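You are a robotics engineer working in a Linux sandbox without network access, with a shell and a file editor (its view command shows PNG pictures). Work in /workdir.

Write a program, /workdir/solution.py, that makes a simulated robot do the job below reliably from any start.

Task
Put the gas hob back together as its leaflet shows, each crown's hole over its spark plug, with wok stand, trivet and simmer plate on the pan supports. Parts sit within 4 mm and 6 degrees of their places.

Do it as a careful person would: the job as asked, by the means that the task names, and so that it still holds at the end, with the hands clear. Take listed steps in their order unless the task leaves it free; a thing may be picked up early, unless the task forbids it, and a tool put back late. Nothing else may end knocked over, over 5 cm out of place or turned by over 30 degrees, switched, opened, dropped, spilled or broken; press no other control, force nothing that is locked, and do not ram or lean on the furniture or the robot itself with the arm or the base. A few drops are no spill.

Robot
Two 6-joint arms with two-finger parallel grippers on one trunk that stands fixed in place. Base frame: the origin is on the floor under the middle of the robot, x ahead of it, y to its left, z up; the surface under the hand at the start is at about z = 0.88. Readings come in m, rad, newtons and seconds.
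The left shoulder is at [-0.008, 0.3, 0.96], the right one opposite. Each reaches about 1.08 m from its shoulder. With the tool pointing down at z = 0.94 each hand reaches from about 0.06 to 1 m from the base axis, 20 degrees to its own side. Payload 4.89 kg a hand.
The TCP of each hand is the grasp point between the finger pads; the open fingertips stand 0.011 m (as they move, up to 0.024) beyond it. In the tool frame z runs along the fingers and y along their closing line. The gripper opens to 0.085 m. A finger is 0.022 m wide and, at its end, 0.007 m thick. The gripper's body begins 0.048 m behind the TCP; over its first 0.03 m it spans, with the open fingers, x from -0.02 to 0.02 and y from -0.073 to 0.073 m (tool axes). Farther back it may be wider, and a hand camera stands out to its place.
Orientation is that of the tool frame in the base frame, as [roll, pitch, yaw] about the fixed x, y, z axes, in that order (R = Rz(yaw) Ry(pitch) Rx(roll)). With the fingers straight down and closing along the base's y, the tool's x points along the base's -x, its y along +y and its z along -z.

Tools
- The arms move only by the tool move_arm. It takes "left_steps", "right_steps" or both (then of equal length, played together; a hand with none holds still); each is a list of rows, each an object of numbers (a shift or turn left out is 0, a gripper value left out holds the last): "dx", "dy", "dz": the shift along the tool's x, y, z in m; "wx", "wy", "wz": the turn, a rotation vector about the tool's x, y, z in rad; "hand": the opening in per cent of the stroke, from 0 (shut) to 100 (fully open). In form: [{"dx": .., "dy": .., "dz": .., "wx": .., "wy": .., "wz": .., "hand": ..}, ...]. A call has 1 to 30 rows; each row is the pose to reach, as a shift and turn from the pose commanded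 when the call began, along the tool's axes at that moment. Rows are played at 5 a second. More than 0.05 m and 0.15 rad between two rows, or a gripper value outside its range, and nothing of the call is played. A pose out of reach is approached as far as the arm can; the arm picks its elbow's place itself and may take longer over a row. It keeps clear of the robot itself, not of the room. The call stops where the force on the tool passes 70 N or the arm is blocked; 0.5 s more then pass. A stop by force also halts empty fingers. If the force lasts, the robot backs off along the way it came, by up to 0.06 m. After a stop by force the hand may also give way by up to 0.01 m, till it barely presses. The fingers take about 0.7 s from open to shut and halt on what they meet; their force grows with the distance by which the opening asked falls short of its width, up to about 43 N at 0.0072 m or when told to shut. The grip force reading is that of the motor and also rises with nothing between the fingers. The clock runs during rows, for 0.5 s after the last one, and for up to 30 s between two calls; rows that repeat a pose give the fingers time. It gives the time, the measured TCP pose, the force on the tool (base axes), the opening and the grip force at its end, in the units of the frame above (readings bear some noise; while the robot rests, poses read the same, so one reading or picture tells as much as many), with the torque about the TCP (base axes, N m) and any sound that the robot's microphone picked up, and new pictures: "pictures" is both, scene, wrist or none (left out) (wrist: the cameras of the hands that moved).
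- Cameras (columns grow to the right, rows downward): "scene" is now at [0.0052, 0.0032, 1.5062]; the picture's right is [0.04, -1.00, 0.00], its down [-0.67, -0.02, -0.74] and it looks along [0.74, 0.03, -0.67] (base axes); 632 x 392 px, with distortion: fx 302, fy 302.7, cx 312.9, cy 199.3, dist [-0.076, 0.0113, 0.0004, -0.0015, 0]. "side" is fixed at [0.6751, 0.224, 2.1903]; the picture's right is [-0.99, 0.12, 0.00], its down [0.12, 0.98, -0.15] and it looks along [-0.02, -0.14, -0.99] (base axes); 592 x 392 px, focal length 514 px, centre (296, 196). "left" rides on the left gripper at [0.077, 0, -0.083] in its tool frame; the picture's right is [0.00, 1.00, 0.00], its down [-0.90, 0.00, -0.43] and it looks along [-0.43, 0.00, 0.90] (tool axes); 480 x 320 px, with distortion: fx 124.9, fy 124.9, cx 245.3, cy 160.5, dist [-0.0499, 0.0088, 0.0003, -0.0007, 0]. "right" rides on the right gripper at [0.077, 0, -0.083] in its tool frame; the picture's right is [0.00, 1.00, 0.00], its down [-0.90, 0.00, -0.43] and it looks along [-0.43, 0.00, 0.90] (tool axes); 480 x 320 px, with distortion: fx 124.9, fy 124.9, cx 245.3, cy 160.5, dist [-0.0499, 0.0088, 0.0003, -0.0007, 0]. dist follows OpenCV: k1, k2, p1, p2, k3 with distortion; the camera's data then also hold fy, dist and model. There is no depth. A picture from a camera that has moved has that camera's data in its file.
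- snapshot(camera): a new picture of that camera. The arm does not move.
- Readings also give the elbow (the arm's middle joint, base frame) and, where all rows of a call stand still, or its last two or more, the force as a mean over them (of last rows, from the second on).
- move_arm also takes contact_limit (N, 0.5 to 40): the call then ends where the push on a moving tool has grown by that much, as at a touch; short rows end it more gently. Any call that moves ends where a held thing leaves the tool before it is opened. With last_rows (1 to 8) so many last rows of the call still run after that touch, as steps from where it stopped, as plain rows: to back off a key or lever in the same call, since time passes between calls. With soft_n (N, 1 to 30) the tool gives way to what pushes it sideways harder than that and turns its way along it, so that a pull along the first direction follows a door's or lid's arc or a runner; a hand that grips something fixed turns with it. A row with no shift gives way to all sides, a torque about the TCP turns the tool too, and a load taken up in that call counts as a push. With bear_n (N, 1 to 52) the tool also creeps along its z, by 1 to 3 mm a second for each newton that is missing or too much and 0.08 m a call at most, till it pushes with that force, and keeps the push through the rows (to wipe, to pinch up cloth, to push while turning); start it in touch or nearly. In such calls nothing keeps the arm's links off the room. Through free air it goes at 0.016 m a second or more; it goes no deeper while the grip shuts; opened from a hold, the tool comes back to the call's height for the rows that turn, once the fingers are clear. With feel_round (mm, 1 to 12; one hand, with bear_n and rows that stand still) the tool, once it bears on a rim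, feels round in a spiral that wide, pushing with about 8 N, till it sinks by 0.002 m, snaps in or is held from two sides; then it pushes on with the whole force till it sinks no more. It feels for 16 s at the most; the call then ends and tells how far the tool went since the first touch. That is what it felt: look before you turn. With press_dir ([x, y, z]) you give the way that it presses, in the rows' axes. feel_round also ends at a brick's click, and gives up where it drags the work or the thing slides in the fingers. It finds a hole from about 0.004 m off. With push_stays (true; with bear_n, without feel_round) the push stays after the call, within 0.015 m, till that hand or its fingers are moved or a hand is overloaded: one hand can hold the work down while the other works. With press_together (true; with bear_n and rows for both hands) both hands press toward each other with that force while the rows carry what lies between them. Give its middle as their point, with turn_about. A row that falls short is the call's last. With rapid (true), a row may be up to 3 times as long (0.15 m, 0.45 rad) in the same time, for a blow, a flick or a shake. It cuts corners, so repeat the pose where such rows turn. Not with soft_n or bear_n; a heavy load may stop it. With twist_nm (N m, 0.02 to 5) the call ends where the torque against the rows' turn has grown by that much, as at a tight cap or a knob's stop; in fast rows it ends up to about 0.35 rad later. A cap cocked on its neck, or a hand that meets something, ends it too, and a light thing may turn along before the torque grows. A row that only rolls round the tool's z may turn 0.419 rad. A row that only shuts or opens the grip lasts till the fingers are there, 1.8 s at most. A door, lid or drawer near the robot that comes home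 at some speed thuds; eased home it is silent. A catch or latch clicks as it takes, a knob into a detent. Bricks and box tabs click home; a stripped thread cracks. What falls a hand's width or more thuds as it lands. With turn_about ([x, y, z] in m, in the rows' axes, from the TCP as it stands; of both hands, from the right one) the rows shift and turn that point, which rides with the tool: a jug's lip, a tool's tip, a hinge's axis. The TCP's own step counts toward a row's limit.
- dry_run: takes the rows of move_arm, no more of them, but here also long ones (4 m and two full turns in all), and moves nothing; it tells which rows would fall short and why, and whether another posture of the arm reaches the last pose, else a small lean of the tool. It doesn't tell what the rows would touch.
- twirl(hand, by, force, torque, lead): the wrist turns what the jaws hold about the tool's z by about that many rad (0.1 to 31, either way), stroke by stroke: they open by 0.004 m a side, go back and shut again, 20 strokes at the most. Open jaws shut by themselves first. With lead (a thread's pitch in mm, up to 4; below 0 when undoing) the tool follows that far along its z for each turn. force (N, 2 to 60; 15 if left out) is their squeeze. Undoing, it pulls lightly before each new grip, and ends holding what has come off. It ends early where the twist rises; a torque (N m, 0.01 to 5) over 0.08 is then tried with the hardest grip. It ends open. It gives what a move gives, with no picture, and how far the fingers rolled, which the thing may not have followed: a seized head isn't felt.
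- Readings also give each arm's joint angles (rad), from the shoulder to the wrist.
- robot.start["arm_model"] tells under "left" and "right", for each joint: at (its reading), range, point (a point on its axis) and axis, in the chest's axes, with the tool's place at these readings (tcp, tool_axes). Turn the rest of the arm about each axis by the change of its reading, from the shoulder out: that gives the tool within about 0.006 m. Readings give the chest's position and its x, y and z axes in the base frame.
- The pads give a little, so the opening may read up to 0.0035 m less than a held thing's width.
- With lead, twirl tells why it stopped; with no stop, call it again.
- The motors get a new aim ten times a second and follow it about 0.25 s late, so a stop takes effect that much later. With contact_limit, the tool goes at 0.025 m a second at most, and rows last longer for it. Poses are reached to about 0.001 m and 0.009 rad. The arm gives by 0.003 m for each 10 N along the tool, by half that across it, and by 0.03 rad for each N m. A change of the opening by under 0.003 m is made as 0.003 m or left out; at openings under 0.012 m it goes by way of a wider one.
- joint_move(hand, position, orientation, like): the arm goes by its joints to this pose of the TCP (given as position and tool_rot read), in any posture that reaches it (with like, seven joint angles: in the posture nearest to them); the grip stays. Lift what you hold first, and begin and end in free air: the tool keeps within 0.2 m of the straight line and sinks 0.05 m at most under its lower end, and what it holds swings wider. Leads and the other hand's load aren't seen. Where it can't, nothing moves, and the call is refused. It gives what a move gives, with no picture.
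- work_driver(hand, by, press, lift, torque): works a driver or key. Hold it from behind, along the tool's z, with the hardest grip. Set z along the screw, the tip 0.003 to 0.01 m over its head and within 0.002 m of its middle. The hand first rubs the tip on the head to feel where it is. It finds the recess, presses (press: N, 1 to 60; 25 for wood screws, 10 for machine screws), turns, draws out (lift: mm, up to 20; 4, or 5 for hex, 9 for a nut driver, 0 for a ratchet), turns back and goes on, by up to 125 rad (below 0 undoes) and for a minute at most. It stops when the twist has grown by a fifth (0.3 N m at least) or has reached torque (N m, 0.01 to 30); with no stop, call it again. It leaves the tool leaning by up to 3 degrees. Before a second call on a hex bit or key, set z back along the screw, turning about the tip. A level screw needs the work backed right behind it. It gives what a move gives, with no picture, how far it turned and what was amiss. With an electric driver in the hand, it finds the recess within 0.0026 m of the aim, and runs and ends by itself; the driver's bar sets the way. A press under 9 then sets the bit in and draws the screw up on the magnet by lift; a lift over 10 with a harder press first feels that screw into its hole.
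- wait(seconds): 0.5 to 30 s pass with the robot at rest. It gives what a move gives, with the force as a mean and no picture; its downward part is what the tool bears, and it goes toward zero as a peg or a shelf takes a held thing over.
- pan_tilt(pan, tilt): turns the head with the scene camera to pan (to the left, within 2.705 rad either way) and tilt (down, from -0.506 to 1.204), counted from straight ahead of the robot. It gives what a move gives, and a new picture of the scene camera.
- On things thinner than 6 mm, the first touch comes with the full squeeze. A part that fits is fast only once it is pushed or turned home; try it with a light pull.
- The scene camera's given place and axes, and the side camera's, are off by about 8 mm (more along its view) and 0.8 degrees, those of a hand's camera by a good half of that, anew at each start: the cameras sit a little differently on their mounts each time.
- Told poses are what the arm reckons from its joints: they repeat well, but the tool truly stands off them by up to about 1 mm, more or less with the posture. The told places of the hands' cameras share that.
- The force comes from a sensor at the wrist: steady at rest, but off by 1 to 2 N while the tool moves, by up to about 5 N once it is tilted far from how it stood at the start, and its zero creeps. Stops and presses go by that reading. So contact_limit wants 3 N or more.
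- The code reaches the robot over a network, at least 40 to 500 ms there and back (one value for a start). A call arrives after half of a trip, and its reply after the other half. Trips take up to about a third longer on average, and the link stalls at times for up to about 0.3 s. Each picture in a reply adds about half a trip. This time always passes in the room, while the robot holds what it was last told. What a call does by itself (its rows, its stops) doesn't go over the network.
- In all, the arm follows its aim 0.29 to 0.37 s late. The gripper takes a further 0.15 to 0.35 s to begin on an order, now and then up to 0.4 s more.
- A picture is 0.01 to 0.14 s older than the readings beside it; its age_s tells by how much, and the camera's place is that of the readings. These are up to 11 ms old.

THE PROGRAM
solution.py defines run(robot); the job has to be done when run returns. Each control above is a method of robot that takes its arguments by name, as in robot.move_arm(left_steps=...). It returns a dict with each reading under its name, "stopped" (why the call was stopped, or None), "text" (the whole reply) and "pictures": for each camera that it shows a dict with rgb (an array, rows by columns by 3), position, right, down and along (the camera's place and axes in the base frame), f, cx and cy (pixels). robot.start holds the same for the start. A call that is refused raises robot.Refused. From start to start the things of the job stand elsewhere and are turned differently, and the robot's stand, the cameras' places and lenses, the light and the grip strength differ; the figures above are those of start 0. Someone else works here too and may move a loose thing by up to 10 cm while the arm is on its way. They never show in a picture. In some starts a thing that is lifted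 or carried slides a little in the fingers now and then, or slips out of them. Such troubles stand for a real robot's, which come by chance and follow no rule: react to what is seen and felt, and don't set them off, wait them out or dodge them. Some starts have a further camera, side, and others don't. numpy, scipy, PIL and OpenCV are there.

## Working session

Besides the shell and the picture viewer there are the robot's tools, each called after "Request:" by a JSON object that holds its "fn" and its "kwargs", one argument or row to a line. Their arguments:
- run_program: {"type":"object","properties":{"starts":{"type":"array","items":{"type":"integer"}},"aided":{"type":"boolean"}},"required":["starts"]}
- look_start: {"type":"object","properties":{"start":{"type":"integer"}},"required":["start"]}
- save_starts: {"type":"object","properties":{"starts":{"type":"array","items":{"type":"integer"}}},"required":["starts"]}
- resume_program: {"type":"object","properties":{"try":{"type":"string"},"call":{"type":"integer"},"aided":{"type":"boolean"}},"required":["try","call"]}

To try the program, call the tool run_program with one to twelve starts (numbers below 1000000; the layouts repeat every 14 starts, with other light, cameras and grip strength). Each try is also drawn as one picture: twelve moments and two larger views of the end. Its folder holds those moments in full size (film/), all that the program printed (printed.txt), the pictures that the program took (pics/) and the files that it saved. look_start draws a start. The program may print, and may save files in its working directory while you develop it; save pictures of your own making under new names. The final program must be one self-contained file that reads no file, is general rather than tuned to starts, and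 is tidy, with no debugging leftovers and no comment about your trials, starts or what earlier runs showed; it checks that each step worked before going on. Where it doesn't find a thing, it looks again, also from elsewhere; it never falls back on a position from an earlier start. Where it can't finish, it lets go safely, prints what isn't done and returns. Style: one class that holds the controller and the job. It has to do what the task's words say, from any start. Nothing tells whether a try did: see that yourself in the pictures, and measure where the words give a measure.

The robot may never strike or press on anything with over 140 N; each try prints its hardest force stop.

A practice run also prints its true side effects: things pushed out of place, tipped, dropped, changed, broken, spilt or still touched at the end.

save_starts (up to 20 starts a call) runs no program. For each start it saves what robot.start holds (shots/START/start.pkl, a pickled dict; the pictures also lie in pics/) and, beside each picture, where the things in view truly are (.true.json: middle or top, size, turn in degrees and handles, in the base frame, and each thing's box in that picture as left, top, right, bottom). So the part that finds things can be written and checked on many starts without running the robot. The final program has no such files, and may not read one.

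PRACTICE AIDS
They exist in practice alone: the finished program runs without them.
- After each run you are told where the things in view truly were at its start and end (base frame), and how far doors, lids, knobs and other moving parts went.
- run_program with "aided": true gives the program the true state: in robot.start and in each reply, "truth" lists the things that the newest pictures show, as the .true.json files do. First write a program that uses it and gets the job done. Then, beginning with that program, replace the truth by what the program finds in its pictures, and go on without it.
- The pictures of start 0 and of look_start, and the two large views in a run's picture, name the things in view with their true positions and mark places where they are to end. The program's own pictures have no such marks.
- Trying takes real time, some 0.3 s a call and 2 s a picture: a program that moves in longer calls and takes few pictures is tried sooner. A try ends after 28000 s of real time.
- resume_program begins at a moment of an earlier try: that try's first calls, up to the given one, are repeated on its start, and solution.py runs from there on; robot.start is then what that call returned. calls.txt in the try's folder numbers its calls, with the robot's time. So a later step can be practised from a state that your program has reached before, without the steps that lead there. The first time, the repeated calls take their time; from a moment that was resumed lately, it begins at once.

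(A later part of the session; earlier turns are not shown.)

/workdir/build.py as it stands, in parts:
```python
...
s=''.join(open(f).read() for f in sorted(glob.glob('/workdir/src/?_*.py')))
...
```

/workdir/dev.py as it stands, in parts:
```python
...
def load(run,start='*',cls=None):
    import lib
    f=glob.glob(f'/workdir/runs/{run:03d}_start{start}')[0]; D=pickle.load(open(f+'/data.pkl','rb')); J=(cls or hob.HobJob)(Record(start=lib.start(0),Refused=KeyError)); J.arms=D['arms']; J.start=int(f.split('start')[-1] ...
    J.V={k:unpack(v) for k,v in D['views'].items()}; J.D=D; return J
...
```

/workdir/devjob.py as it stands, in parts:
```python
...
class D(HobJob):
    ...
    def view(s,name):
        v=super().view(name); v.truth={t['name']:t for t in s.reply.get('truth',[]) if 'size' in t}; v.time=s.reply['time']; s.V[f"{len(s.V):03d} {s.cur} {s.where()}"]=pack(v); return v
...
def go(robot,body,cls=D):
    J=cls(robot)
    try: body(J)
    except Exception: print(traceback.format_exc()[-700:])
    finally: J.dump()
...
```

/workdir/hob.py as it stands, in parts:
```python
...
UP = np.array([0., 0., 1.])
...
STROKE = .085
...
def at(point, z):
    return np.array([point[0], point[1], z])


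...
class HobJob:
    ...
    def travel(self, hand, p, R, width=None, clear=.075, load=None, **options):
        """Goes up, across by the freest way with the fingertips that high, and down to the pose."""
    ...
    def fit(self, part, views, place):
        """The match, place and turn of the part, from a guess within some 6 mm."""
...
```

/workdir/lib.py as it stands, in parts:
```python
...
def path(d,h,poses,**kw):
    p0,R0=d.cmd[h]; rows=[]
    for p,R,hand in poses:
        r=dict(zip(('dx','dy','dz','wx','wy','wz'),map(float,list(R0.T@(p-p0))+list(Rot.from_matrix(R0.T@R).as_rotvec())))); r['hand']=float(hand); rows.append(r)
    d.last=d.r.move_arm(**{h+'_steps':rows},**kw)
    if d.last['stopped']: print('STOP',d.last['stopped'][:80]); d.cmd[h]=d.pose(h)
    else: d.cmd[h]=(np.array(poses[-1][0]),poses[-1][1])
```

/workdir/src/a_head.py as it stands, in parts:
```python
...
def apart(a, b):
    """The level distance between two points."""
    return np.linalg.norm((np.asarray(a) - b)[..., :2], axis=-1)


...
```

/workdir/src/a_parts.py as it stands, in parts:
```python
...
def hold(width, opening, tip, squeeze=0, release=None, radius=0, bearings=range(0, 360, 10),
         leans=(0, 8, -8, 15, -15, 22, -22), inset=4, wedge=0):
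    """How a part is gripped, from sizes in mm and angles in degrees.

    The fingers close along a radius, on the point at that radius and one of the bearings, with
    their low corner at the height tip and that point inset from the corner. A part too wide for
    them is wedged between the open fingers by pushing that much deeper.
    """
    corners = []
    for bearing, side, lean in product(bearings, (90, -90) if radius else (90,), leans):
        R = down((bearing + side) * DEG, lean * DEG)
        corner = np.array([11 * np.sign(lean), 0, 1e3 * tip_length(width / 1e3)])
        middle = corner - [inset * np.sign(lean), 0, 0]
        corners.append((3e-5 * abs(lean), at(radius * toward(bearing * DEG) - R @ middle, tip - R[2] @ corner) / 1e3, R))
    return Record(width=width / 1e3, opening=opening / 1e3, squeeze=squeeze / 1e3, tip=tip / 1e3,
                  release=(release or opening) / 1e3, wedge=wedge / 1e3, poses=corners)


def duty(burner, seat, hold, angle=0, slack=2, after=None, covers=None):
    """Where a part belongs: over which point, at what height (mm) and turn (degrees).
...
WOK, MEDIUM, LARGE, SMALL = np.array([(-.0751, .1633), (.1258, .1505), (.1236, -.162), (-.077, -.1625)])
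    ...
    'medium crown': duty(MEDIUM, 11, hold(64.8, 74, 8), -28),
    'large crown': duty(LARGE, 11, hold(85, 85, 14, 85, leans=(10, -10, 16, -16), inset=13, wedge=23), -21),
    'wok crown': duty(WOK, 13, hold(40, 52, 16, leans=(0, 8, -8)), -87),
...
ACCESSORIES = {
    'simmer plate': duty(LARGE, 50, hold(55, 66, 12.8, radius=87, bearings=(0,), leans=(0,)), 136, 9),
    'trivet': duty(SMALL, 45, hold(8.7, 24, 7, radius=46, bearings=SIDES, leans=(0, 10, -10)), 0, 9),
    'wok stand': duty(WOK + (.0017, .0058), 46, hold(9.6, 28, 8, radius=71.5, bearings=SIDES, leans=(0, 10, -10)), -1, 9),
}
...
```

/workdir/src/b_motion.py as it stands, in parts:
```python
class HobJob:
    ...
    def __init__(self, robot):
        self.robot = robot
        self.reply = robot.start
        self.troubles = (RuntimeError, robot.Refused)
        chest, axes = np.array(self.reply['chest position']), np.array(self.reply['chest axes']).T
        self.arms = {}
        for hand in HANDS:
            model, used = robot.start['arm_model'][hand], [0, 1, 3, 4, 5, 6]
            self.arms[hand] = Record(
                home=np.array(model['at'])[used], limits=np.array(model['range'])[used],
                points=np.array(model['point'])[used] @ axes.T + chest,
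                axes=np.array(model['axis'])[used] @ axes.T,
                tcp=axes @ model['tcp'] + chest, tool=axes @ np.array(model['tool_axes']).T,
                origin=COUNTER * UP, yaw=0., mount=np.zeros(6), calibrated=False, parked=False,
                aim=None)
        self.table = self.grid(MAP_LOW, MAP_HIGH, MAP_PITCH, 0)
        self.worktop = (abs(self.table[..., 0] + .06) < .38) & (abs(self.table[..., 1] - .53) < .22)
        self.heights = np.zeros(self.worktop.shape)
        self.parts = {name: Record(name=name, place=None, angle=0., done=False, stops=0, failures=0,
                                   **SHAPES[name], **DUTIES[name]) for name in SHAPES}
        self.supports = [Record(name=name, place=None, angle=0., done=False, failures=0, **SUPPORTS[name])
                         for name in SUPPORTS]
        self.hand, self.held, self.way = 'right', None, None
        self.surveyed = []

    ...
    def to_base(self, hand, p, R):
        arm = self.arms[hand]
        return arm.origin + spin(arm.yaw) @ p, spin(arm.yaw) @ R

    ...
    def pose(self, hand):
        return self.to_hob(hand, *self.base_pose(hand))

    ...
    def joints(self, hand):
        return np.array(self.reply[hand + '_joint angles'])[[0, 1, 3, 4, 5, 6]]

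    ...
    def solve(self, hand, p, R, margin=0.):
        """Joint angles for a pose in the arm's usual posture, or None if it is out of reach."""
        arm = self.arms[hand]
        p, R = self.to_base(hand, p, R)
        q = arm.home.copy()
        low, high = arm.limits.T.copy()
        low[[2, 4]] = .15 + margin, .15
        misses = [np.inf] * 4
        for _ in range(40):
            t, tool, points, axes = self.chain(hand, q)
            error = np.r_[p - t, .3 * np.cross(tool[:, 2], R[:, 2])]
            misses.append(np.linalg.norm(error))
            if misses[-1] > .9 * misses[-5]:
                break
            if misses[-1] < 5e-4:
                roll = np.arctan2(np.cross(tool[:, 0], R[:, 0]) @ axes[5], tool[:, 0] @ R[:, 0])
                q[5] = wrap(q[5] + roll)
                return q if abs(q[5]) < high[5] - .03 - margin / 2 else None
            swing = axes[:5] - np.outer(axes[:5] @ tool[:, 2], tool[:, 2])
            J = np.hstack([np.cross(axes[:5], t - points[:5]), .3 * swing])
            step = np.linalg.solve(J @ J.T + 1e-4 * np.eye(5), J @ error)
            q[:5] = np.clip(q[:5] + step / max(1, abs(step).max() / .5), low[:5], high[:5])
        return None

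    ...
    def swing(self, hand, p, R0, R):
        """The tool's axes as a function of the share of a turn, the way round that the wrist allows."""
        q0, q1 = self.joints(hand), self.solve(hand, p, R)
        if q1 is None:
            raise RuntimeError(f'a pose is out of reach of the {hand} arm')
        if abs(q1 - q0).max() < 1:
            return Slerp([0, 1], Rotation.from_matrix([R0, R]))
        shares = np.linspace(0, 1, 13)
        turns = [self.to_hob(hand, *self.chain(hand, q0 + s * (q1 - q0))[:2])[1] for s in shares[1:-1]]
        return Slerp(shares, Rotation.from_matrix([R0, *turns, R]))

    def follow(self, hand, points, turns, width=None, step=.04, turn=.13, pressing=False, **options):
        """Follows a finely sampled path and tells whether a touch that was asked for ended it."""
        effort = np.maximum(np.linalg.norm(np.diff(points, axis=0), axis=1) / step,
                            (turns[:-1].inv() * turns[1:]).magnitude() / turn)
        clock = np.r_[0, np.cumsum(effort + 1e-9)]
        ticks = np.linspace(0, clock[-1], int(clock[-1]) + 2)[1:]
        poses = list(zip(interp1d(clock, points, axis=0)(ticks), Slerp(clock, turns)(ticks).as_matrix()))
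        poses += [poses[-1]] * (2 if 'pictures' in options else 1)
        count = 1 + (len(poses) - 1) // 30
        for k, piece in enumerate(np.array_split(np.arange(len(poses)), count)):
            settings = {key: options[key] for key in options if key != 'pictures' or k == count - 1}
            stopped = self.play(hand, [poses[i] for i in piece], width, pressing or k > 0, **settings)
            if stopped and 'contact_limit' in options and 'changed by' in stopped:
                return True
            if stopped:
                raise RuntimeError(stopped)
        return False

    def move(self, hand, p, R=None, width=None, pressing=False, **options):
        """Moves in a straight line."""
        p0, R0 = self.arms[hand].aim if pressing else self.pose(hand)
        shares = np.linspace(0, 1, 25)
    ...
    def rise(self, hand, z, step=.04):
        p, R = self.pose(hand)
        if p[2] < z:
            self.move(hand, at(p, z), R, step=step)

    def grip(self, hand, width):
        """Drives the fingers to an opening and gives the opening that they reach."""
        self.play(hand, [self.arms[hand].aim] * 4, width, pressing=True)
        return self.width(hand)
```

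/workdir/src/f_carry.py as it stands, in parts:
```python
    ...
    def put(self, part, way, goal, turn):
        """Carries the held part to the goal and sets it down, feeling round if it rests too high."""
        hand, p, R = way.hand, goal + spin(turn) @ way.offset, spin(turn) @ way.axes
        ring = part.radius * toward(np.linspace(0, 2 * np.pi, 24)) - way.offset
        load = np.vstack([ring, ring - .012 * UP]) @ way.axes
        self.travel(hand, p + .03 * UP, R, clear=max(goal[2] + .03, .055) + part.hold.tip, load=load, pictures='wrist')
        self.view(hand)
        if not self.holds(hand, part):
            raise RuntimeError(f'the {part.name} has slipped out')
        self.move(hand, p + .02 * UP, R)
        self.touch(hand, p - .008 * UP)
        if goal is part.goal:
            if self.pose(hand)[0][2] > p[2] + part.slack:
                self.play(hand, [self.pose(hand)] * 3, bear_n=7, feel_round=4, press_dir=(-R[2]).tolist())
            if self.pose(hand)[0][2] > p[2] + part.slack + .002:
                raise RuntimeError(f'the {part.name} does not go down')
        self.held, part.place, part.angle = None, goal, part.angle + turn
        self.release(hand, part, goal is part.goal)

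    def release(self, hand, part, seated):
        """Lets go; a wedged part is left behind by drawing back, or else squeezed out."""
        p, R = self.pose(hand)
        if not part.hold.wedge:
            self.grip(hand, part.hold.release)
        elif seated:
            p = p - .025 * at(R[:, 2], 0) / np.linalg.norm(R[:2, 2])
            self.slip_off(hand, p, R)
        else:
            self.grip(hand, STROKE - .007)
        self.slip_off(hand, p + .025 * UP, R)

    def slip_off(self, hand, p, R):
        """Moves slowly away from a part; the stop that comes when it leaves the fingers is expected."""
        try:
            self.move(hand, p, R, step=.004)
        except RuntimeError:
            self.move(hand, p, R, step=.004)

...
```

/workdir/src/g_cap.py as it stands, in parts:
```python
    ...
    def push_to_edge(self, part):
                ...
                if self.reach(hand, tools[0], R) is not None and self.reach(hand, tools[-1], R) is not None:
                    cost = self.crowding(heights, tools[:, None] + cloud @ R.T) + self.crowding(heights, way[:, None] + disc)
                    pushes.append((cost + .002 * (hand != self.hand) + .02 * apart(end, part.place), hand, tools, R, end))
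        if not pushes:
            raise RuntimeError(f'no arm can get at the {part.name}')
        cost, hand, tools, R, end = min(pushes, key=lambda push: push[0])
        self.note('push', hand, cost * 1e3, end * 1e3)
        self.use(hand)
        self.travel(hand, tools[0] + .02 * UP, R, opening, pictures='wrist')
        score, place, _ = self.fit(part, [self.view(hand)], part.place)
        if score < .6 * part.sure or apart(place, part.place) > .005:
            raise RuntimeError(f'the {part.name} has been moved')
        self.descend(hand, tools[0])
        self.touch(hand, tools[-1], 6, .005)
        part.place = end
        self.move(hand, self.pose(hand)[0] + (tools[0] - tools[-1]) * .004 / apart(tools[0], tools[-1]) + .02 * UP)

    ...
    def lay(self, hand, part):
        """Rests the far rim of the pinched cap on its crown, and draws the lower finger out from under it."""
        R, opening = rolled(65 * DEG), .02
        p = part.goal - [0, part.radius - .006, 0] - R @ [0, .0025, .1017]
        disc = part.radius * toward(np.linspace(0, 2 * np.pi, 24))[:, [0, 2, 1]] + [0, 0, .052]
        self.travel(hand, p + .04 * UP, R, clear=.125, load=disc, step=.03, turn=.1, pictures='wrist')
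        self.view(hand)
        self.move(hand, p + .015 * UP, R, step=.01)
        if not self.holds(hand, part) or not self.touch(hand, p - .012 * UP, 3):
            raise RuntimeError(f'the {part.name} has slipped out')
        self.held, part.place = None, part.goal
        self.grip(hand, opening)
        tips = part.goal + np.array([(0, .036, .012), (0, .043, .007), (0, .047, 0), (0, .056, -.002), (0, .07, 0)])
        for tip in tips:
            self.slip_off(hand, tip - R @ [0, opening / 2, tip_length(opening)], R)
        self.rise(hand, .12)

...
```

View /workdir/v/a.png

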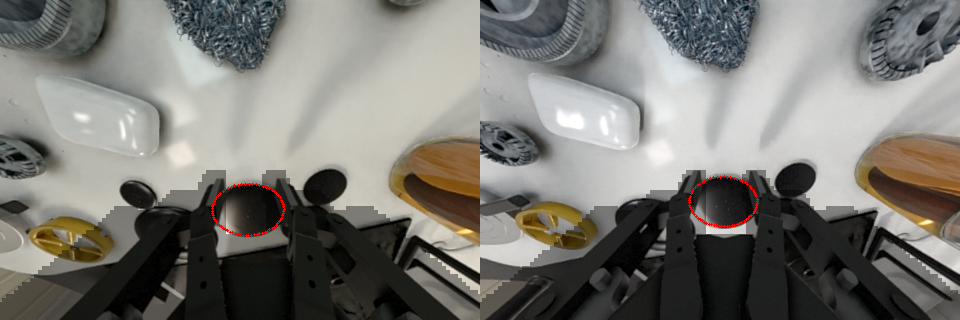

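```bash
cd /workdir && cat > ed.py <<'E'
def sub(f,a,b,n=1):
    f='/workdir/'+f; s=open(f).read(); assert s.count(a)>=1,(f,a); open(f,'w').write(s.replace(a,b) if n==0 else s.replace(a,b,n))
E
python - <<'E'
from ed import sub
sub('src/g_cap.py','''        self.travel(hand, tools[0] + .02 * UP, R, opening, pictures='wrist')
        score, place, _ = self.fit(part, [self.view(hand)], part.place)
        if score < .6 * part.sure or apart(place, part.place) > .005:
            raise RuntimeError(f'the {part.name} has been moved')
''','''        self.travel(hand, tools[0] + .02 * UP, R, opening)
''')
sub('src/g_cap.py',"part.radius - .006, 0]","part.radius - .003, 0]")
sub('src/b_motion.py','''        p, R = self.to_base(hand, p, R)
        q = arm.home.copy()
''','''        if any(np.linalg.norm(p - spot) < .02 and np.trace(R.T @ axes) > 2.8 for spot, axes in arm.beyond):
            return None
        p, R = self.to_base(hand, p, R)
        q = arm.home.copy()
''')
sub('src/b_motion.py',"        low[[2, 4]] = .15 + margin, .15\n","        low[[2, 4]], high[0] = (.15 + margin, .15), 1.13 - margin / 2\n")
sub('src/b_motion.py',"                aim=None)","                aim=None, beyond=[])")
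sub('src/b_motion.py','''                raise RuntimeError(stopped)
        return False
''','''                raise RuntimeError(stopped)
        if not pressing and np.linalg.norm(self.pose(hand)[0] - points[-1]) > .015:
            self.arms[hand].beyond.append(poses[-1])
            raise RuntimeError(f'the {hand} arm fell short')
        return False
''')
sub('src/b_motion.py','''        q0, q1 = self.joints(hand), self.solve(hand, p, R)
        if q1 is None:
''','''        if np.allclose(R0, R, atol=.03):
            return Slerp([0, 1], Rotation.from_matrix([R0, R]))
        q0, q1 = self.joints(hand), self.solve(hand, p, R)
        if q1 is None:
''')
sub('src/a_parts.py',"duty(LARGE, 50, hold(55, 66, 12.8, radius=87, bearings=(0,), leans=(0,)), 136, 9)","duty(LARGE, 45, hold(55, 66, 12.8, radius=87, bearings=(0,), leans=(0,)), 136)")
sub('src/a_parts.py',"leans=(0, 10, -10)), 0, 9)","leans=(0, 10, -10)))")
sub('src/a_parts.py',"leans=(0, 10, -10)), -1, 9)","leans=(0, 10, -10)), -1)")
sub('src/f_carry.py','''        self.release(hand, part, goal is part.goal)

    def release(self, hand, part, seated):
        """Lets go; a wedged part is left behind by drawing back, or else squeezed out."""
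        p, R = self.pose(hand)
        if not part.hold.wedge:
            self.grip(hand, part.hold.release)
        elif seated:
            p = p - .025 * at(R[:, 2], 0) / np.linalg.norm(R[:2, 2])
            self.slip_off(hand, p, R)
        else:
            self.grip(hand, STROKE - .007)
        self.slip_off(hand, p + .025 * UP, R)
''','''        p, R = self.pose(hand)
        self.grip(hand, part.hold.release)
        self.slip_off(hand, p + .025 * UP, R)
''')
sub('src/a_parts.py',"hold(85, 85, 14, 85, leans","hold(85, 85, 14, release=78, leans")
sub('src/a_parts.py',"them is wedged between the open fingers by pushing that much deeper.","them is wedged between the open fingers by pushing that much deeper, and squeezed out again.")
sub('dev.py',"J.arms=D['arms'];","J.arms=D['arms']; [vars(a).setdefault('beyond',[]) for a in J.arms.values()];")
E
python build.py && python t13.py 2 5 7 11 && cat > solution.py <<'E'
import sys,os; sys.path.insert(0,'/workdir')
from devjob import *
def run(robot): go(robot,lambda J:J.run())
E
cat > rep.py <<'E'
"summary of a run: troubles, final errors"
import sys,glob,re,json,numpy as np
sys.path.insert(0,'/workdir')
for d in sorted(glob.glob(f'/workdir/runs/{int(sys.argv[1]):03d}_start*')):
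    L=open(d+'/log.txt').read().splitlines(); print('==',d.split('/')[-1],L[-1][:40],open(d+'/printed.txt').read()[-300:].strip())
    for l in L:
        if '##' in l and any(k in l for k in sys.argv[2:] or ['TROUBLE','check']): print('  ',l.replace('## ','')[:140])
E
```

```text
2 17 wcr:l0/0.0 scr:r8/0.5 mcr:l0/2.3->-0.17,0.48 mcr:r0/0.6 lcr:l10/2.6->-0.22,0.54 lcr:r10/0.8 wri:r0/0.0 wca:l0/0.3 mca:l22/0.7 sca:l15/2.4->-0.10,0.38 sca:r0/0.3 wst:r0/0.0 ttr:r0/0.0 spl:r0/0.2
5 13 wcr:l0/0.0 scr:r0/0.3 mcr:l8/2.5->-0.19,0.50 mcr:r0/0.5 lcr:l10/2.6->-0.19,0.50 lcr:r10/0.8 wri:r0/0.0 wca:r0/0.0 mca:r15/0.5 sca:r22/0.7 wst:r0/0.0 ttr:r0/0.0 spl:r0/0.2
7 12 wcr:l0/0.0 scr:r0/0.3 mcr:l22/1.0 lcr:l10/2.3->-0.20,0.51 lcr:r10/0.8 wri:r0/0.0 wca:r0/0.0 mca:r15/0.5 sca:r22/0.7 wst:r0/0.0 ttr:r0/0.0 spl:r0/0.2
11 12 wcr:l0/0.0 scr:r0/0.3 mcr:l22/1.0 lcr:l10/2.3->-0.20,0.50 lcr:r10/0.8 wri:r0/0.0 wca:l0/0.3 mca:l22/0.7 sca:r22/1.0 wst:r0/0.0 ttr:r0/0.1 spl:r0/0.2
```

Request:
{"fn": "run_program", "kwargs": {
  "starts": [0,2,9,3],
  "aided": true
}}

```text
start 0: the program ran to its end; ended at 544 s after 176 calls; force stops 0; side effects: none; picture: runs/039_start0/film.png
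truly, at the start (base frame, m): medium burner crown middle [0.909, 0.172, 0.889], turned 86.0 degrees; medium burner cap middle [0.809, -0.062, 0.882], turned -90.0 degrees; wok burner crown middle [0.665, 0.255, 0.891], turned -98.0 degrees; wok centre cap middle [0.613, 0.06, 0.882], turned -90.0 degrees; wok burner ring middle [0.615, -0.028, 0.883], turned -90.0 degrees; large burner crown middle [0.795, 0.094, 0.889], turned -153.0 degrees; large burner cap middle [0.738, -0.013, 0.882], turned -90.0 degrees; small burner crown middle [0.536, 0.148, 0.89], turned -10.0 degrees; small burner cap middle [0.839, -0.002, 0.882], turned -90.0 degrees; left pan support middle [1.031, -0.28, 1.077], turned -89.0 degrees; right pan support middle [1.031, -0.56, 1.078], turned -90.0 degrees; wok stand middle [0.4, 0.252, 0.901], turned -77.0 degrees; brass trivet middle [0.454, 0.015, 0.888], turned -93.0 degrees; simmer plate middle [0.364, 0.103, 0.89], turned 133.0 degrees
truly, at the end (base frame, m): medium burner crown middle [0.857, -0.239, 0.9], turned -28.0 degrees; medium burner cap middle [0.856, -0.239, 0.91], turned -90.0 degrees; wok burner crown middle [0.656, -0.226, 0.904], turned -87.0 degrees; wok centre cap middle [0.647, -0.228, 0.916], turned -96.0 degrees; wok burner ring middle [0.655, -0.225, 0.917], turned -89.0 degrees; large burner crown middle [0.854, -0.552, 0.9], turned -22.0 degrees; large burner cap middle [0.738, -0.013, 0.882], turned -90.0 degrees; small burner crown middle [0.654, -0.552, 0.897], turned -15.0 degrees; small burner cap middle [0.654, -0.552, 0.908], turned -90.0 degrees; left pan support middle [1.031, -0.28, 1.077], turned -89.0 degrees; right pan support middle [1.031, -0.56, 1.078], turned -90.0 degrees; wok stand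 middle [0.4, 0.252, 0.901], turned -77.0 degrees; brass trivet middle [0.454, 0.015, 0.888], turned -93.0 degrees; simmer plate middle [0.364, 0.103, 0.89], turned 133.0 degrees; large burner knob middle [0.533, -0.57, 0.896], turned to 0.0 degrees (shut 0.0, open 270.0); small burner knob middle [0.533, -0.51, 0.896], turned to 0.0 degrees (shut 0.0, open 270.0)
truly, parts that move: large burner knob turns from 0 (shut) to 270 (open) degrees: 0 at the start, 0 to 0 on the way, 0 at the end; small burner knob turns from 0 (shut) to 270 (open) degrees: 0 at the start, 0 to 0 on the way, 0 at the end; medium burner knob turns from 0 (shut) to 270 (open) degrees: 0 at the start, 0 to 0 on the way, 0 at the end; wok burner knob turns from 0 (shut) to 270 (open) degrees: 0 at the start, 0 to 0 on the way, 0 at the end; top pan unit pan drawer slides from 0 (shut) to 475 (open) mm: 0 at the start, 0 to 0 on the way, 0 at the end
Giving up: no arm can get at the wok cap
Not in place: large cap, wok cap, trivet, simmer plate, wok stand, left pan support, right pan support

start 2: the program ran to its end; ended at 986 s after 292 calls; force stops 0; side effects: none; picture: runs/039_start2/film.png
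truly, at the start (base frame, m): medium burner crown middle [0.91, 0.338, 0.889], turned -175.0 degrees; medium burner cap middle [0.827, 0.098, 0.882], turned -94.0 degrees; wok burner crown middle [0.65, 0.443, 0.891], turned -89.0 degrees; wok centre cap middle [0.54, 0.42, 0.882], turned 8.0 degrees; wok burner ring middle [0.615, 0.122, 0.883], turned -90.0 degrees; large burner crown middle [0.795, 0.243, 0.889], turned -153.0 degrees; large burner cap middle [0.738, 0.137, 0.882], turned -90.0 degrees; small burner crown middle [0.546, 0.322, 0.89], turned -12.0 degrees; small burner cap middle [0.938, 0.244, 0.882], turned -148.0 degrees; left pan support middle [1.031, -0.13, 1.077], turned -89.0 degrees; right pan support middle [1.031, -0.411, 1.078], turned -90.0 degrees; wok stand middle [0.346, 0.406, 0.901], turned -80.0 degrees; brass trivet middle [0.47, 0.172, 0.888], turned -106.0 degrees; simmer plate middle [0.347, 0.233, 0.89], turned 135.0 degrees; soap bar middle [0.66, 0.293, 0.893], turned -36.0 degrees; medium burner knob middle [0.533, -0.24, 0.896], turned to 0.0 degrees (shut 0.0, open 270.0)
truly, at the end (base frame, m): medium burner crown middle [0.856, -0.089, 0.9], turned -27.0 degrees; medium burner cap middle [0.856, -0.089, 0.91], turned -95.0 degrees; wok burner crown middle [0.656, -0.078, 0.904], turned -86.0 degrees; wok centre cap middle [0.54, 0.42, 0.882], turned 8.0 degrees; wok burner ring middle [0.656, -0.077, 0.917], turned -89.0 degrees; large burner crown middle [0.855, -0.402, 0.9], turned -22.0 degrees; large burner cap middle [0.738, 0.137, 0.882], turned -90.0 degrees; small burner crown middle [0.654, -0.402, 0.897], turned -14.0 degrees; small burner cap middle [0.635, -0.094, 0.922], turned -145.0 degrees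; left pan support middle [1.031, -0.13, 1.077], turned -89.0 degrees; right pan support middle [1.031, -0.411, 1.078], turned -90.0 degrees; wok stand middle [0.346, 0.406, 0.901], turned -80.0 degrees; brass trivet middle [0.47, 0.172, 0.888], turned -106.0 degrees; simmer plate middle [0.347, 0.233, 0.89], turned 135.0 degrees; large burner knob middle [0.533, -0.42, 0.896], turned to 0.0 degrees (shut 0.0, open 270.0); hob leaflet middle [0.498, 0.667, 1.014], turned -14.0 degrees
truly, parts that move: medium burner knob turns from 0 (shut) to 270 (open) degrees: 0 at the start, 0 to 0 on the way, 0 at the end; large burner knob turns from 0 (shut) to 270 (open) degrees: 0 at the start, 0 to 0 on the way, 0 at the end; small burner knob turns from 0 (shut) to 270 (open) degrees: 0 at the start, 0 to 0 on the way, 0 at the end; wok burner knob turns from 0 (shut) to 270 (open) degrees: 0 at the start, 0 to 0 on the way, 0 at the end; top pan unit pan drawer slides from 0 (shut) to 475 (open) mm: 0 at the start, 0 to 0 on the way, 0 at the end
Giving up: the wok ring is not to be found
Not in place: wok ring, large cap, small cap, wok cap, trivet, simmer plate, wok stand, left pan support, right pan support

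start 9: the program ran to its end; ended at 2256 s after 551 calls; force stops 0; side effects: none; picture: runs/039_start9/film.png
truly, at the start (base frame, m): medium burner crown middle [0.898, -0.476, 0.889], turned 47.0 degrees; medium burner cap middle [0.705, -0.51, 0.882], turned -135.0 degrees; wok burner crown middle [0.849, -0.167, 0.891], turned -136.0 degrees; wok centre cap middle [0.764, -0.09, 0.882], turned 25.0 degrees; wok burner ring middle [0.592, -0.348, 0.883], turned -135.0 degrees; large burner crown middle [0.809, -0.392, 0.889], turned 158.0 degrees; large burner cap middle [0.689, -0.425, 0.882], turned -135.0 degrees; small burner crown middle [0.658, -0.219, 0.89], turned -43.0 degrees; small burner cap middle [0.769, -0.488, 0.882], turned -135.0 degrees; left pan support middle [0.709, -0.821, 1.077], turned -134.0 degrees; right pan support middle [0.51, -1.019, 1.078], turned -135.0 degrees; wok stand middle [0.622, 0.031, 0.901], turned -136.0 degrees; brass trivet middle [0.518, -0.21, 0.888], turned -139.0 degrees; simmer plate middle [0.519, -0.093, 0.89], turned 108.0 degrees; medium burner knob middle [0.278, -0.547, 0.896], turned to 0.0 degrees (shut 0.0, open 270.0); hood fan switch middle [0.38, -0.558, 1.609], slid to 0.0 (shut 0.0, open 0.028)
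truly, at the end (base frame, m): medium burner crown middle [0.613, -0.668, 0.9], turned -73.0 degrees; medium burner cap middle [0.607, -0.662, 0.911], turned -133.0 degrees; wok burner crown middle [0.479, -0.516, 0.904], turned -130.0 degrees; wok centre cap middle [0.764, -0.09, 0.882], turned 25.0 degrees; wok burner ring middle [0.479, -0.516, 0.916], turned -133.0 degrees; large burner crown middle [0.39, -0.889, 0.9], turned -65.0 degrees; large burner cap middle [0.689, -0.424, 0.882], turned -135.0 degrees; small burner crown middle [0.248, -0.746, 0.897], turned -61.0 degrees; small burner cap middle [0.248, -0.747, 0.908], turned -135.0 degrees; left pan support middle [0.709, -0.821, 1.077], turned -134.0 degrees; right pan support middle [0.51, -1.019, 1.078], turned -135.0 degrees; wok stand middle [0.622, 0.031, 0.901], turned -136.0 degrees; brass trivet middle [0.518, -0.21, 0.888], turned -139.0 degrees; simmer plate middle [0.519, -0.093, 0.89], turned 108.0 degrees; medium burner knob middle [0.278, -0.547, 0.896], turned to 0.0 degrees (shut 0.0, open 270.0); wok burner knob middle [0.236, -0.589, 0.896], turned to 0.0 degrees (shut 0.0, open 270.0)
truly, parts that move: medium burner knob turns from 0 (shut) to 270 (open) degrees: 0 at the start, 0 to 0 on the way, 0 at the end; hood fan switch slides from 0 (shut) to 28 (open) mm: 0 at the start, 0 to 0 on the way, 0 at the end; wok burner knob turns from 0 (shut) to 270 (open) degrees: 0 at the start, 0 to 0 on the way, 0 at the end; top pan unit pan drawer slides from 0 (shut) to 475 (open) mm: 0 at the start, 0 to 0 on the way, 0 at the end; large burner knob turns from 0 (shut) to 270 (open) degrees: 0 at the start, 0 to 0 on the way, 0 at the end; small burner knob turns from 0 (shut) to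 270 (open) degrees: 0 at the start, 0 to 0 on the way, 0 at the end
Giving up: the medium cap is not to be found
Not in place: wok ring, large cap, medium cap, wok cap, trivet, simmer plate, wok stand, left pan support, right pan support

start 3: the program ran to its end; ended at 1164 s after 344 calls; force stops 0; side effects: none; picture: runs/039_start3/film.png
truly, at the start (base frame, m): medium burner crown middle [0.918, 0.2, 0.889], turned -25.0 degrees; medium burner cap middle [0.809, 0.038, 0.882], turned -90.0 degrees; wok burner crown middle [0.577, 0.379, 0.891], turned -72.0 degrees; wok centre cap middle [0.574, 0.165, 0.882], turned -90.0 degrees; wok burner ring middle [0.577, 0.077, 0.883], turned -90.0 degrees; large burner crown middle [0.795, 0.193, 0.889], turned -153.0 degrees; large burner cap middle [0.722, 0.067, 0.882], turned -90.0 degrees; small burner crown middle [0.552, 0.238, 0.89], turned 2.0 degrees; small burner cap middle [0.839, 0.098, 0.882], turned -90.0 degrees; left pan support middle [1.031, -0.18, 1.077], turned -89.0 degrees; right pan support middle [1.031, -0.461, 1.078], turned -90.0 degrees; wok stand middle [0.361, 0.353, 0.901], turned -81.0 degrees; brass trivet middle [0.436, 0.096, 0.888], turned -91.0 degrees; simmer plate middle [0.351, 0.171, 0.89], turned 131.0 degrees; soap bar middle [0.66, 0.243, 0.893], turned -36.0 degrees
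truly, at the end (base frame, m): medium burner crown middle [0.857, -0.139, 0.903], turned 0.0 degrees; medium burner cap middle [0.833, -0.071, 0.891], turned -66.0 degrees; wok burner crown middle [0.656, -0.127, 0.904], turned -87.0 degrees; wok centre cap middle [0.574, 0.165, 0.882], turned -90.0 degrees; wok burner ring middle [0.657, -0.127, 0.917], turned -88.0 degrees; large burner crown middle [0.854, -0.453, 0.9], turned -20.0 degrees; large burner cap middle [0.722, 0.067, 0.882], turned -90.0 degrees; small burner crown middle [0.653, -0.453, 0.897], turned -16.0 degrees; small burner cap middle [0.654, -0.453, 0.908], turned -92.0 degrees; left pan support middle [1.031, -0.18, 1.077], turned -89.0 degrees; right pan support middle [1.031, -0.461, 1.078], turned -90.0 degrees; wok stand middle [0.361, 0.353, 0.901], turned -81.0 degrees; brass trivet middle [0.436, 0.096, 0.888], turned -91.0 degrees; simmer plate middle [0.351, 0.171, 0.89], turned 131.0 degrees; large burner knob middle [0.533, -0.47, 0.896], turned to 0.0 degrees (shut 0.0, open 270.0); small burner knob middle [0.533, -0.41, 0.896], turned to 0.0 degrees (shut 0.0, open 270.0)
truly, parts that move: large burner knob turns from 0 (shut) to 270 (open) degrees: 0 at the start, 0 to 0 on the way, 0 at the end; small burner knob turns from 0 (shut) to 270 (open) degrees: 0 at the start, 0 to 0 on the way, 0 at the end; medium burner knob turns from 0 (shut) to 270 (open) degrees: 0 at the start, 0 to 0 on the way, 0 at the end; wok burner knob turns from 0 (shut) to 270 (open) degrees: 0 at the start, 0 to 0 on the way, 0 at the end; top pan unit pan drawer slides from 0 (shut) to 475 (open) mm: 0 at the start, 0 to 0 on the way, 0 at the end
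Giving up: the medium cap is not to be found
Not in place: wok ring, large cap, medium cap, wok cap, trivet, simmer plate, wok stand, left pan support, right pan support
```

```bash
cd /workdir
python rep.py 39 | cut -c1-130 | grep -v "check .* crown" | head -70
```

```text
== 039_start0 544 ## real 761.34 65.37 | (-83.5 162.0  Giving up: no arm can get at the wok cap
Not in place: large cap, wok cap, trivet, simmer plate, wok stand, left pan support, right pan support
   353 check medium cap 0.00 | (125.5 151.0 30.0) y-90 t0
   386 check wok ring 0.22 (2.7 0.7) 0.00 | (-75.5 165.0 37.0) y-89 t1
   407 TROUBLE stopped in row 11 (right hand): the held thing left the tool; the commanded pose is now the measured one | (-83.5 1
   449 check small cap 0.00 | (-76.5 -162.0 28.0) y-90 t0
   510 TROUBLE the wok cap is not to be found | (-83.5 162.0 36.0) y-96 t6
   516 TROUBLE no arm can get at the wok cap | (-83.5 162.0 36.0) y-96 t6
   520 TROUBLE no arm can get at the wok cap | (-83.5 162.0 36.0) y-96 t6
   525 TROUBLE no arm can get at the wok cap | (-83.5 162.0 36.0) y-96 t6
   529 TROUBLE no arm can get at the wok cap | (-83.5 162.0 36.0) y-96 t6
   534 TROUBLE no arm can get at the wok cap | (-83.5 162.0 36.0) y-96 t6
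== 039_start2 986 ## real 1315.18 132.47 | (-74.5 163. Giving up: the wok ring is not to be found
Not in place: wok ring, large cap, small cap, wok cap, trivet, simmer plate, wok stand, left pan support, right pan support
   97 TROUBLE stopped in row 3 (left hand): the held thing left the tool; the commanded pose is now the measured one | (-74.5 685.
   403 TROUBLE the fingers missed the large crown | (-220.5 536.0 9.0) y-158 t0
   463 TROUBLE stopped in row 4 (right hand): the held thing left the tool; the commanded pose is now the measured one | (-111.5 3
   507 check medium cap 0.08 | (125.5 151.0 30.0) y-95 t0
   545 check wok ring 0.20 (1.6 2.7) 0.00 | (-74.5 163.0 37.0) y-89 t1
   545 TROUBLE the wok ring does not sit right | (-74.5 163.0 37.0) y-89 t1
   621 TROUBLE stopped in row 10 (right hand): the held thing left the tool; the commanded pose is now the measured one | (-95.5 1
   640 TROUBLE the right camera cannot get near the small cap | (-95.5 146.0 42.0) y-145 t1
   708 TROUBLE the wok ring is not to be found | (-74.5 163.0 37.0) y-89 t1
   774 TROUBLE the wok ring is not to be found | (-74.5 163.0 37.0) y-89 t1
   840 TROUBLE the wok ring is not to be found | (-74.5 163.0 37.0) y-89 t1
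   907 TROUBLE the wok ring is not to be found | (-74.5 163.0 37.0) y-89 t1
   975 TROUBLE the wok ring is not to be found | (-74.5 163.0 37.0) y-89 t1
== 039_start3 1164 ## real 1605.23 194.33 | (102.5 219 Giving up: the medium cap is not to be found
Not in place: wok ring, large cap, medium cap, wok cap, trivet, simmer plate, wok stand, left pan support, right pan support
   382 check wok ring 0.24 (3.9 0.7) 0.00 | (-73.5 163.0 37.0) y-88 t1
   382 TROUBLE the wok ring does not sit right | (-73.5 163.0 37.0) y-88 t1
   398 TROUBLE something is in the way of the fingers | (78.5 328.0 2.0) y-90 t0
   441 check small cap 0.10 | (-76.5 -163.0 28.0) y-91 t0
   473 check small cap 0.07 | (-76.5 -163.0 28.0) y-92 t0
   539 TROUBLE the wok ring is not to be found | (-73.5 163.0 37.0) y-88 t1
   564 TROUBLE something is in the way of the fingers | (78.5 328.0 2.0) y-90 t0
   632 TROUBLE the wok ring is not to be found | (-73.5 163.0 37.0) y-88 t1
   663 TROUBLE stopped in row 8 (right hand): the held thing left the tool; the commanded pose is now the measured one | (105.5 21
   731 TROUBLE the medium cap is not to be found | (102.5 219.0 11.0) y-66 t4
   798 TROUBLE the wok ring is not to be found | (-73.5 163.0 37.0) y-88 t1
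   869 TROUBLE the medium cap is not to be found | (102.5 219.0 11.0) y-66 t4
   937 TROUBLE the wok ring is not to be found | (-73.5 163.0 37.0) y-88 t1
   1010 TROUBLE the medium cap is not to be found | (102.5 219.0 11.0) y-66 t4
   1078 TROUBLE the wok ring is not to be found | (-73.5 163.0 37.0) y-88 t1
   1152 TROUBLE the medium cap is not to be found | (102.5 219.0 11.0) y-66 t4
== 039_start9 2256 ## real 2880.75 197.93 | (117.2 151 Giving up: the medium cap is not to be found
Not in place: wok ring, large cap, medium cap, wok cap, trivet, simmer plate, wok stand, left pan support, right pan support
   148 TROUBLE stopped in row 5 (right hand): the held thing left the tool; the commanded pose is now the measured one | (182.2 48
   219 TROUBLE the fingers missed the large crown | (68.4 485.9 9.0) y203 t0
   343 TROUBLE stopped in row 9 (right hand): the held thing left the tool; the commanded pose is now the measured one | (117.2 15
   386 check small cap 0.00 | (-76.6 -162.5 28.0) y-90 t0
   439 check wok ring 0.22 (-2.5 3.0) 0.00 | (-76.6 164.2 36.0) y-88 t0
   439 TROUBLE the wok ring does not sit right | (-76.6 164.2 36.0) y-88 t0
   596 TROUBLE the medium cap is not to be found | (117.2 151.4 31.0) y-88 t3
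   759 TROUBLE the wok ring is not to be found | (-76.6 164.2 36.0) y-88 t0
   923 TROUBLE the medium cap is not to be found | (117.2 151.4 31.0) y-88 t3
   1087 TROUBLE the wok ring is not to be found | (-76.6 164.2 36.0) y-88 t0
   1254 TROUBLE the medium cap is not to be found | (117.2 151.4 31.0) y-88 t3
   1420 TROUBLE the wok ring is not to be found | (-76.6 164.2 36.0) y-88 t0
   1585 TROUBLE the medium cap is not to be found | (117.2 151.4 31.0) y-88 t3
   1748 TROUBLE the wok ring is not to be found | (-76.6 164.2 36.0) y-88 t0
   1915 TROUBLE the medium cap is not to be found | (117.2 151.4 31.0) y-88 t3
   2080 TROUBLE the wok ring is not to be found | (-76.6 164.2 36.0) y-88 t0
   2246 TROUBLE the medium cap is not to be found | (117.2 151.4 31.0) y-88 t3
```

```bash
cd /workdir && for s in 0 2 3 9; do echo "== $s"; grep -B4 "TROUBLE stopped" runs/039_start$s/log.txt | grep -v "TROUBLE stopped\|^--" | sed 's/stopped in row/ROW/; s/(.* hand): the held.*//' | cut -c1-150 | awk '{print}' ; done
```

```text
== 0
400 r take (-116.8 450.1 21.7) dz0.1 w54.0 F(-1 0 0) (-117.5 451.0 2.0) y-90 t0 
402 r take/grip (-116.8 450.2 21.7) dz0.1 w46.5 F(0 0 0) (-116.5 451.0 2.0) y-90 t0 
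404 r take (-116.5 450.2 41.4) dz-0.3 w46.5 F(-0 -1 -0) (-116.5 451.0 22.0) y-90 t0 
407 r put/travel 
== 2
91 l take/descend/touch (-79.6 683.9 38.6) dz-0.0 w52.1 F(0 -0 0) (-80.5 683.0 11.0) y-89 t0 
93 l take/grip (-79.8 683.6 40.4) dz1.8 w40.5 F(1 0 3) (-79.5 683.0 11.0) y-89 t0 
95 l take (-79.9 683.6 60.2) dz-0.2 w40.5 F(0 -0 -2) (-80.5 683.0 31.0) y-89 t1 
97 l put/travel 
457 r take (-77.3 394.0 23.4) dz0.0 w41.6 F(1 -0 -0) (-115.5 362.0 3.0) y-90 t0 
459 r take/grip (-77.7 393.9 23.2) dz-0.2 w32.5 F(-0 -1 0) (-114.5 361.0 3.0) y-89 t0 
462 r take (-77.2 394.3 43.3) dz0.1 w32.5 F(1 -0 -2) (-114.5 362.0 23.0) y-89 t0 
463 r put/travel 
614 r take (-98.7 374.3 20.2) dz-0.1 w60.4 F(0 -0 0) (-98.5 374.0 2.0) y-148 t0 
616 r take/grip (-98.8 374.3 20.3) dz-0.0 w53.6 F(0 -0 0) (-99.5 374.0 2.0) y-148 t0 
618 r take (-98.5 374.5 40.6) dz0.3 w53.6 F(0 -0 -0) (-98.5 375.0 22.0) y-147 t0 
621 r put/travel 
== 3
656 r take (77.5 334.0 18.1) dz-0.6 w81.1 F(-1 -1 1) (78.5 328.0 2.0) y-90 t0 
658 r take/grip (77.5 334.1 19.0) dz0.3 w73.6 F(-1 -1 2) (78.5 328.0 2.0) y-90 t0 
660 r take (77.3 333.5 38.8) dz-0.2 w73.6 F(-1 -1 -1) (78.5 328.0 22.0) y-90 t0 
663 r put/travel 
== 9
142 r take/descend/touch (189.3 488.5 25.7) dz0.1 w73.9 F(0 0 -0) (191.4 488.7 9.0) y92 t0 
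144 r take/grip (189.4 488.4 25.0) dz-0.6 w64.4 F(0 0 -0) (190.0 488.7 9.0) y92 t0 
146 r take (190.1 488.6 44.6) dz-0.4 w64.4 F(0 -0 -1) (190.7 489.4 29.0) y92 t0 
148 r put/travel 
335 r take (78.1 329.1 15.4) dz0.3 w81.2 F(0 -0 -0) (79.0 328.2 2.0) y-90 t0 
338 r take/grip (78.0 329.0 15.6) dz0.5 w73.9 F(-0 -0 -0) (79.0 328.2 2.0) y-90 t0 
340 r take (78.1 329.1 34.8) dz-0.8 w73.9 F(0 0 -1) (79.0 328.2 22.0) y-90 t0 
343 r put/travel 
```

```bash
cd /workdir && for s in 0 2 3 9; do echo "== $s"; grep -A1 "put/travel.*left the tool" runs/039_start$s/log.txt >/dev/null; grep -n "left the tool" runs/039_start$s/log.txt | grep -v "##" | sed 's/stopped in row/ROW/; s/ ([a-z]* hand): the held.*//' | cut -c1-150; done; head -c 600 runs/039_start0/calls.txt; ls runs/039_start0; grep -c "" runs/039_start0/calls.txt; grep "put/travel\| take (" runs/035_start0/log.txt | cut -c1-110 | head -30
```

```text
== 0
84:235 r put/slip_off (124.1 -165.3 49.9) dz-11.5 w78.0 F(-2 -1 -0) (124.5 -161.0 23.0) y-22 t8 ROW 4
164:407 r put/travel (-76.0 162.9 85.8) dz1.1 w40.5 F(-0 -1 -0) (-83.5 162.0 36.0) y-96 t6 ROW 11
== 2
32:97 l put/travel (-78.8 622.4 95.7) dz12.3 w0.0 F(0 -0 0) (-74.5 685.0 11.0) y-90 t0 ROW 3
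133:368 l put/grip (-220.8 544.0 28.4) dz3.6 w79.6 F(0 0 1) (-222.5 535.0 12.0) y-158 t9 ROW 3
162:438 r put/grip (123.3 -155.1 43.7) dz7.2 w76.4 F(-2 1 3) (124.5 -163.0 21.0) y-21 t2 ROW 2
176:463 r put/travel (-63.0 323.1 87.8) dz1.6 w23.6 F(1 0 0) (-111.5 363.0 3.0) y-89 t0 ROW 4
245:621 r put/travel (-85.5 66.0 80.5) dz4.2 w47.7 F(1 -0 0) (-95.5 146.0 42.0) y-145 t1 ROW 10
== 3
116:299 l put/slip_off (-217.7 521.7 39.7) dz-9.1 w78.5 F(-0 -0 1) (-217.5 529.0 9.0) y-155 t0 ROW 5
132:344 r put/grip (123.2 -155.9 44.3) dz7.3 w76.4 F(-3 2 3) (124.5 -163.0 21.0) y-19 t2 ROW 2
267:663 r put/travel (124.6 155.2 77.3) dz0.3 w69.6 F(-2 -0 0) (105.5 210.0 20.0) y-66 t18 ROW 8
== 9
49:148 r put/travel (152.2 471.0 87.3) dz-0.1 w31.9 F(1 0 -0) (182.2 489.4 9.0) y97 t0 ROW 5
116:316 r put/slip_off (121.3 -157.2 43.3) dz-18.2 w78.7 F(0 -0 0) (125.0 -161.8 24.0) y-22 t10 ROW 3
130:343 r put/travel (126.3 149.7 74.3) dz0.7 w67.5 F(-0 1 -0) (117.2 151.4 31.0) y-88 t3 ROW 9
1 4.1 s move_arm
2 6.8 s move_arm
3 8.5 s move_arm
4 10.3 s move_arm
5 13.3 s move_arm
6 14.8 s move_arm
7 20.2 s move_arm
8 23.5 s move_arm
9 26.4 s move_arm
10 29.2 s move_arm
11 32.0 s move_arm
12 34.9 s move_arm
13 37.7 s move_arm
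14 40.4 s move_arm
15 43.3 s move_arm
16 46.2 s move_arm
17 49.1 s move_arm
18 52.0 s move_arm
19 57.0 s move_arm
20 61.2 s move_arm
21 73.7 s move_arm
22 79.2 s move_arm
23 83.5 s move_arm
24 85.0 s move_arm
25 86.7 s move_arm
26 89.0 s move_arm
27 91.4 s move_arm
28 95.8 s move_arm
29 97.3 s move_arm
30 100.8 s move_arm
31 102.9 s move_arm
32 105.4 s move_arm
3calls.txt
data.pkl
film
film.png
log.txt
pics
printed.txt
solution.py
176
80 l take (-66.4 641.9 49.0) dz0.1 w52.5 F(-0 -0 -0) (-65.5 645.0 11.0) y-98 t0 
87 l take (-66.2 641.5 59.7) dz-1.9 w40.8 F(-0 -0 -3) (-66.5 645.0 30.0) y-98 t1 
91 l put/travel (-75.7 159.7 86.2) dz1.6 w40.8 F(0 0 -2) (-75.5 163.0 56.0) y-88 t0 
159 r take (-193.8 538.4 44.3) dz-0.1 w56.7 F(-0 0 -0) (-194.5 538.0 10.0) y-10 t0 
165 r take (-194.0 537.6 50.1) dz-0.3 w47.1 F(0 -0 -1) (-194.5 538.0 30.0) y-10 t1 
171 r put/travel (-73.3 -161.7 67.6) dz0.2 w47.1 F(1 -0 0) (-72.5 -161.0 47.0) y-15 t1 
199 r recover/put/travel (-192.3 538.9 60.2) dz-0.2 w47.1 F(-0 0 -1) (-192.5 540.0 40.0) y-10 t0 
226 r take (61.4 484.4 33.1) dz0.4 w85.2 F(-0 1 -0) (64.5 484.0 9.0) y-153 t0 
229 r take (61.2 484.3 25.7) dz18.4 w86.4 F(-4 -5 30) (64.5 484.0 9.0) y-153 t0  SHORT
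231 r take (61.3 484.9 26.6) dz-19.1 w86.4 F(-1 -0 -1) (64.5 484.0 10.0) y-152 t1  SHORT
237 r put/travel (123.4 -165.9 63.9) dz-2.8 w86.4 F(-0 0 -0) (122.5 -162.0 47.0) y-21 t0 
263 r take (-194.3 538.2 43.7) dz-0.7 w57.3 F(0 0 0) (-194.5 539.0 10.0) y-10 t0 
269 r take (-195.3 538.4 50.6) dz-0.3 w47.1 F(-1 -0 -0) (-195.5 538.0 30.0) y-10 t0 
275 r put/travel (-76.6 -162.9 65.6) dz-2.3 w47.1 F(-0 -1 1) (-75.5 -163.0 45.0) y-16 t0 
320 l take (182.8 564.6 40.1) dz0.1 w74.1 F(0 0 0) (178.5 562.0 9.0) y86 t0 
326 l take (182.5 564.7 46.8) dz-0.1 w64.5 F(-0 0 -1) (177.5 563.0 29.0) y85 t1 
329 l put/travel (24.1 482.1 57.3) dz0.4 w64.5 F(0 -0 -0) (19.5 480.0 40.0) y85 t1 
355 r take (19.5 479.2 38.7) dz0.1 w74.1 F(0 -0 -0) (19.5 480.0 9.0) y85 t0 
362 r take (19.8 479.3 45.3) dz0.3 w64.5 F(0 -0 -1) (19.5 480.0 29.0) y85 t1 
367 r put/travel (125.1 150.6 66.3) dz1.3 w64.5 F(-0 -0 -1) (125.5 151.0 51.0) y-28 t1 
387 r take (79.0 328.5 22.3) dz-0.5 w81.3 F(0 -0 0) (78.5 328.0 2.0) y-90 t0 
391 r take (78.9 328.4 15.1) dz-0.0 w81.3 F(1 -0 0) (78.5 328.0 2.0) y-90 t0 
395 r take (78.8 327.5 35.3) dz-0.0 w74.1 F(-1 0 -1) (78.5 327.0 22.0) y-90 t0 
398 r put/travel (125.2 150.8 71.8) dz0.5 w74.1 F(-0 1 -1) (125.5 150.0 59.0) y-90 t0 
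436 r take (-77.2 392.8 32.8) dz0.3 w42.3 F(0 -1 0) (-115.5 362.0 3.0) y-90 t0 
439 r take (-77.2 392.2 23.9) dz0.4 w42.3 F(1 0 -1) (-115.5 362.0 3.0) y-90 t0 
444 r take (-76.3 392.3 43.6) dz-0.3 w32.4 F(0 1 -2) (-114.5 361.0 24.0) y-89 t1 
447 r put/travel (-37.1 194.8 86.3) dz-0.6 w32.4 F(-0 0 -2) (-74.5 164.0 66.0) y-89 t1 
468 r take (-117.6 450.2 29.9) dz0.3 w54.0 F(-1 0 -1) (-117.5 450.0 2.0) y-90 t0 
471 r take (-116.8 449.5 21.7) dz0.1 w54.0 F(0 0 1) (-117.5 450.0 2.0) y-90 t0 
```

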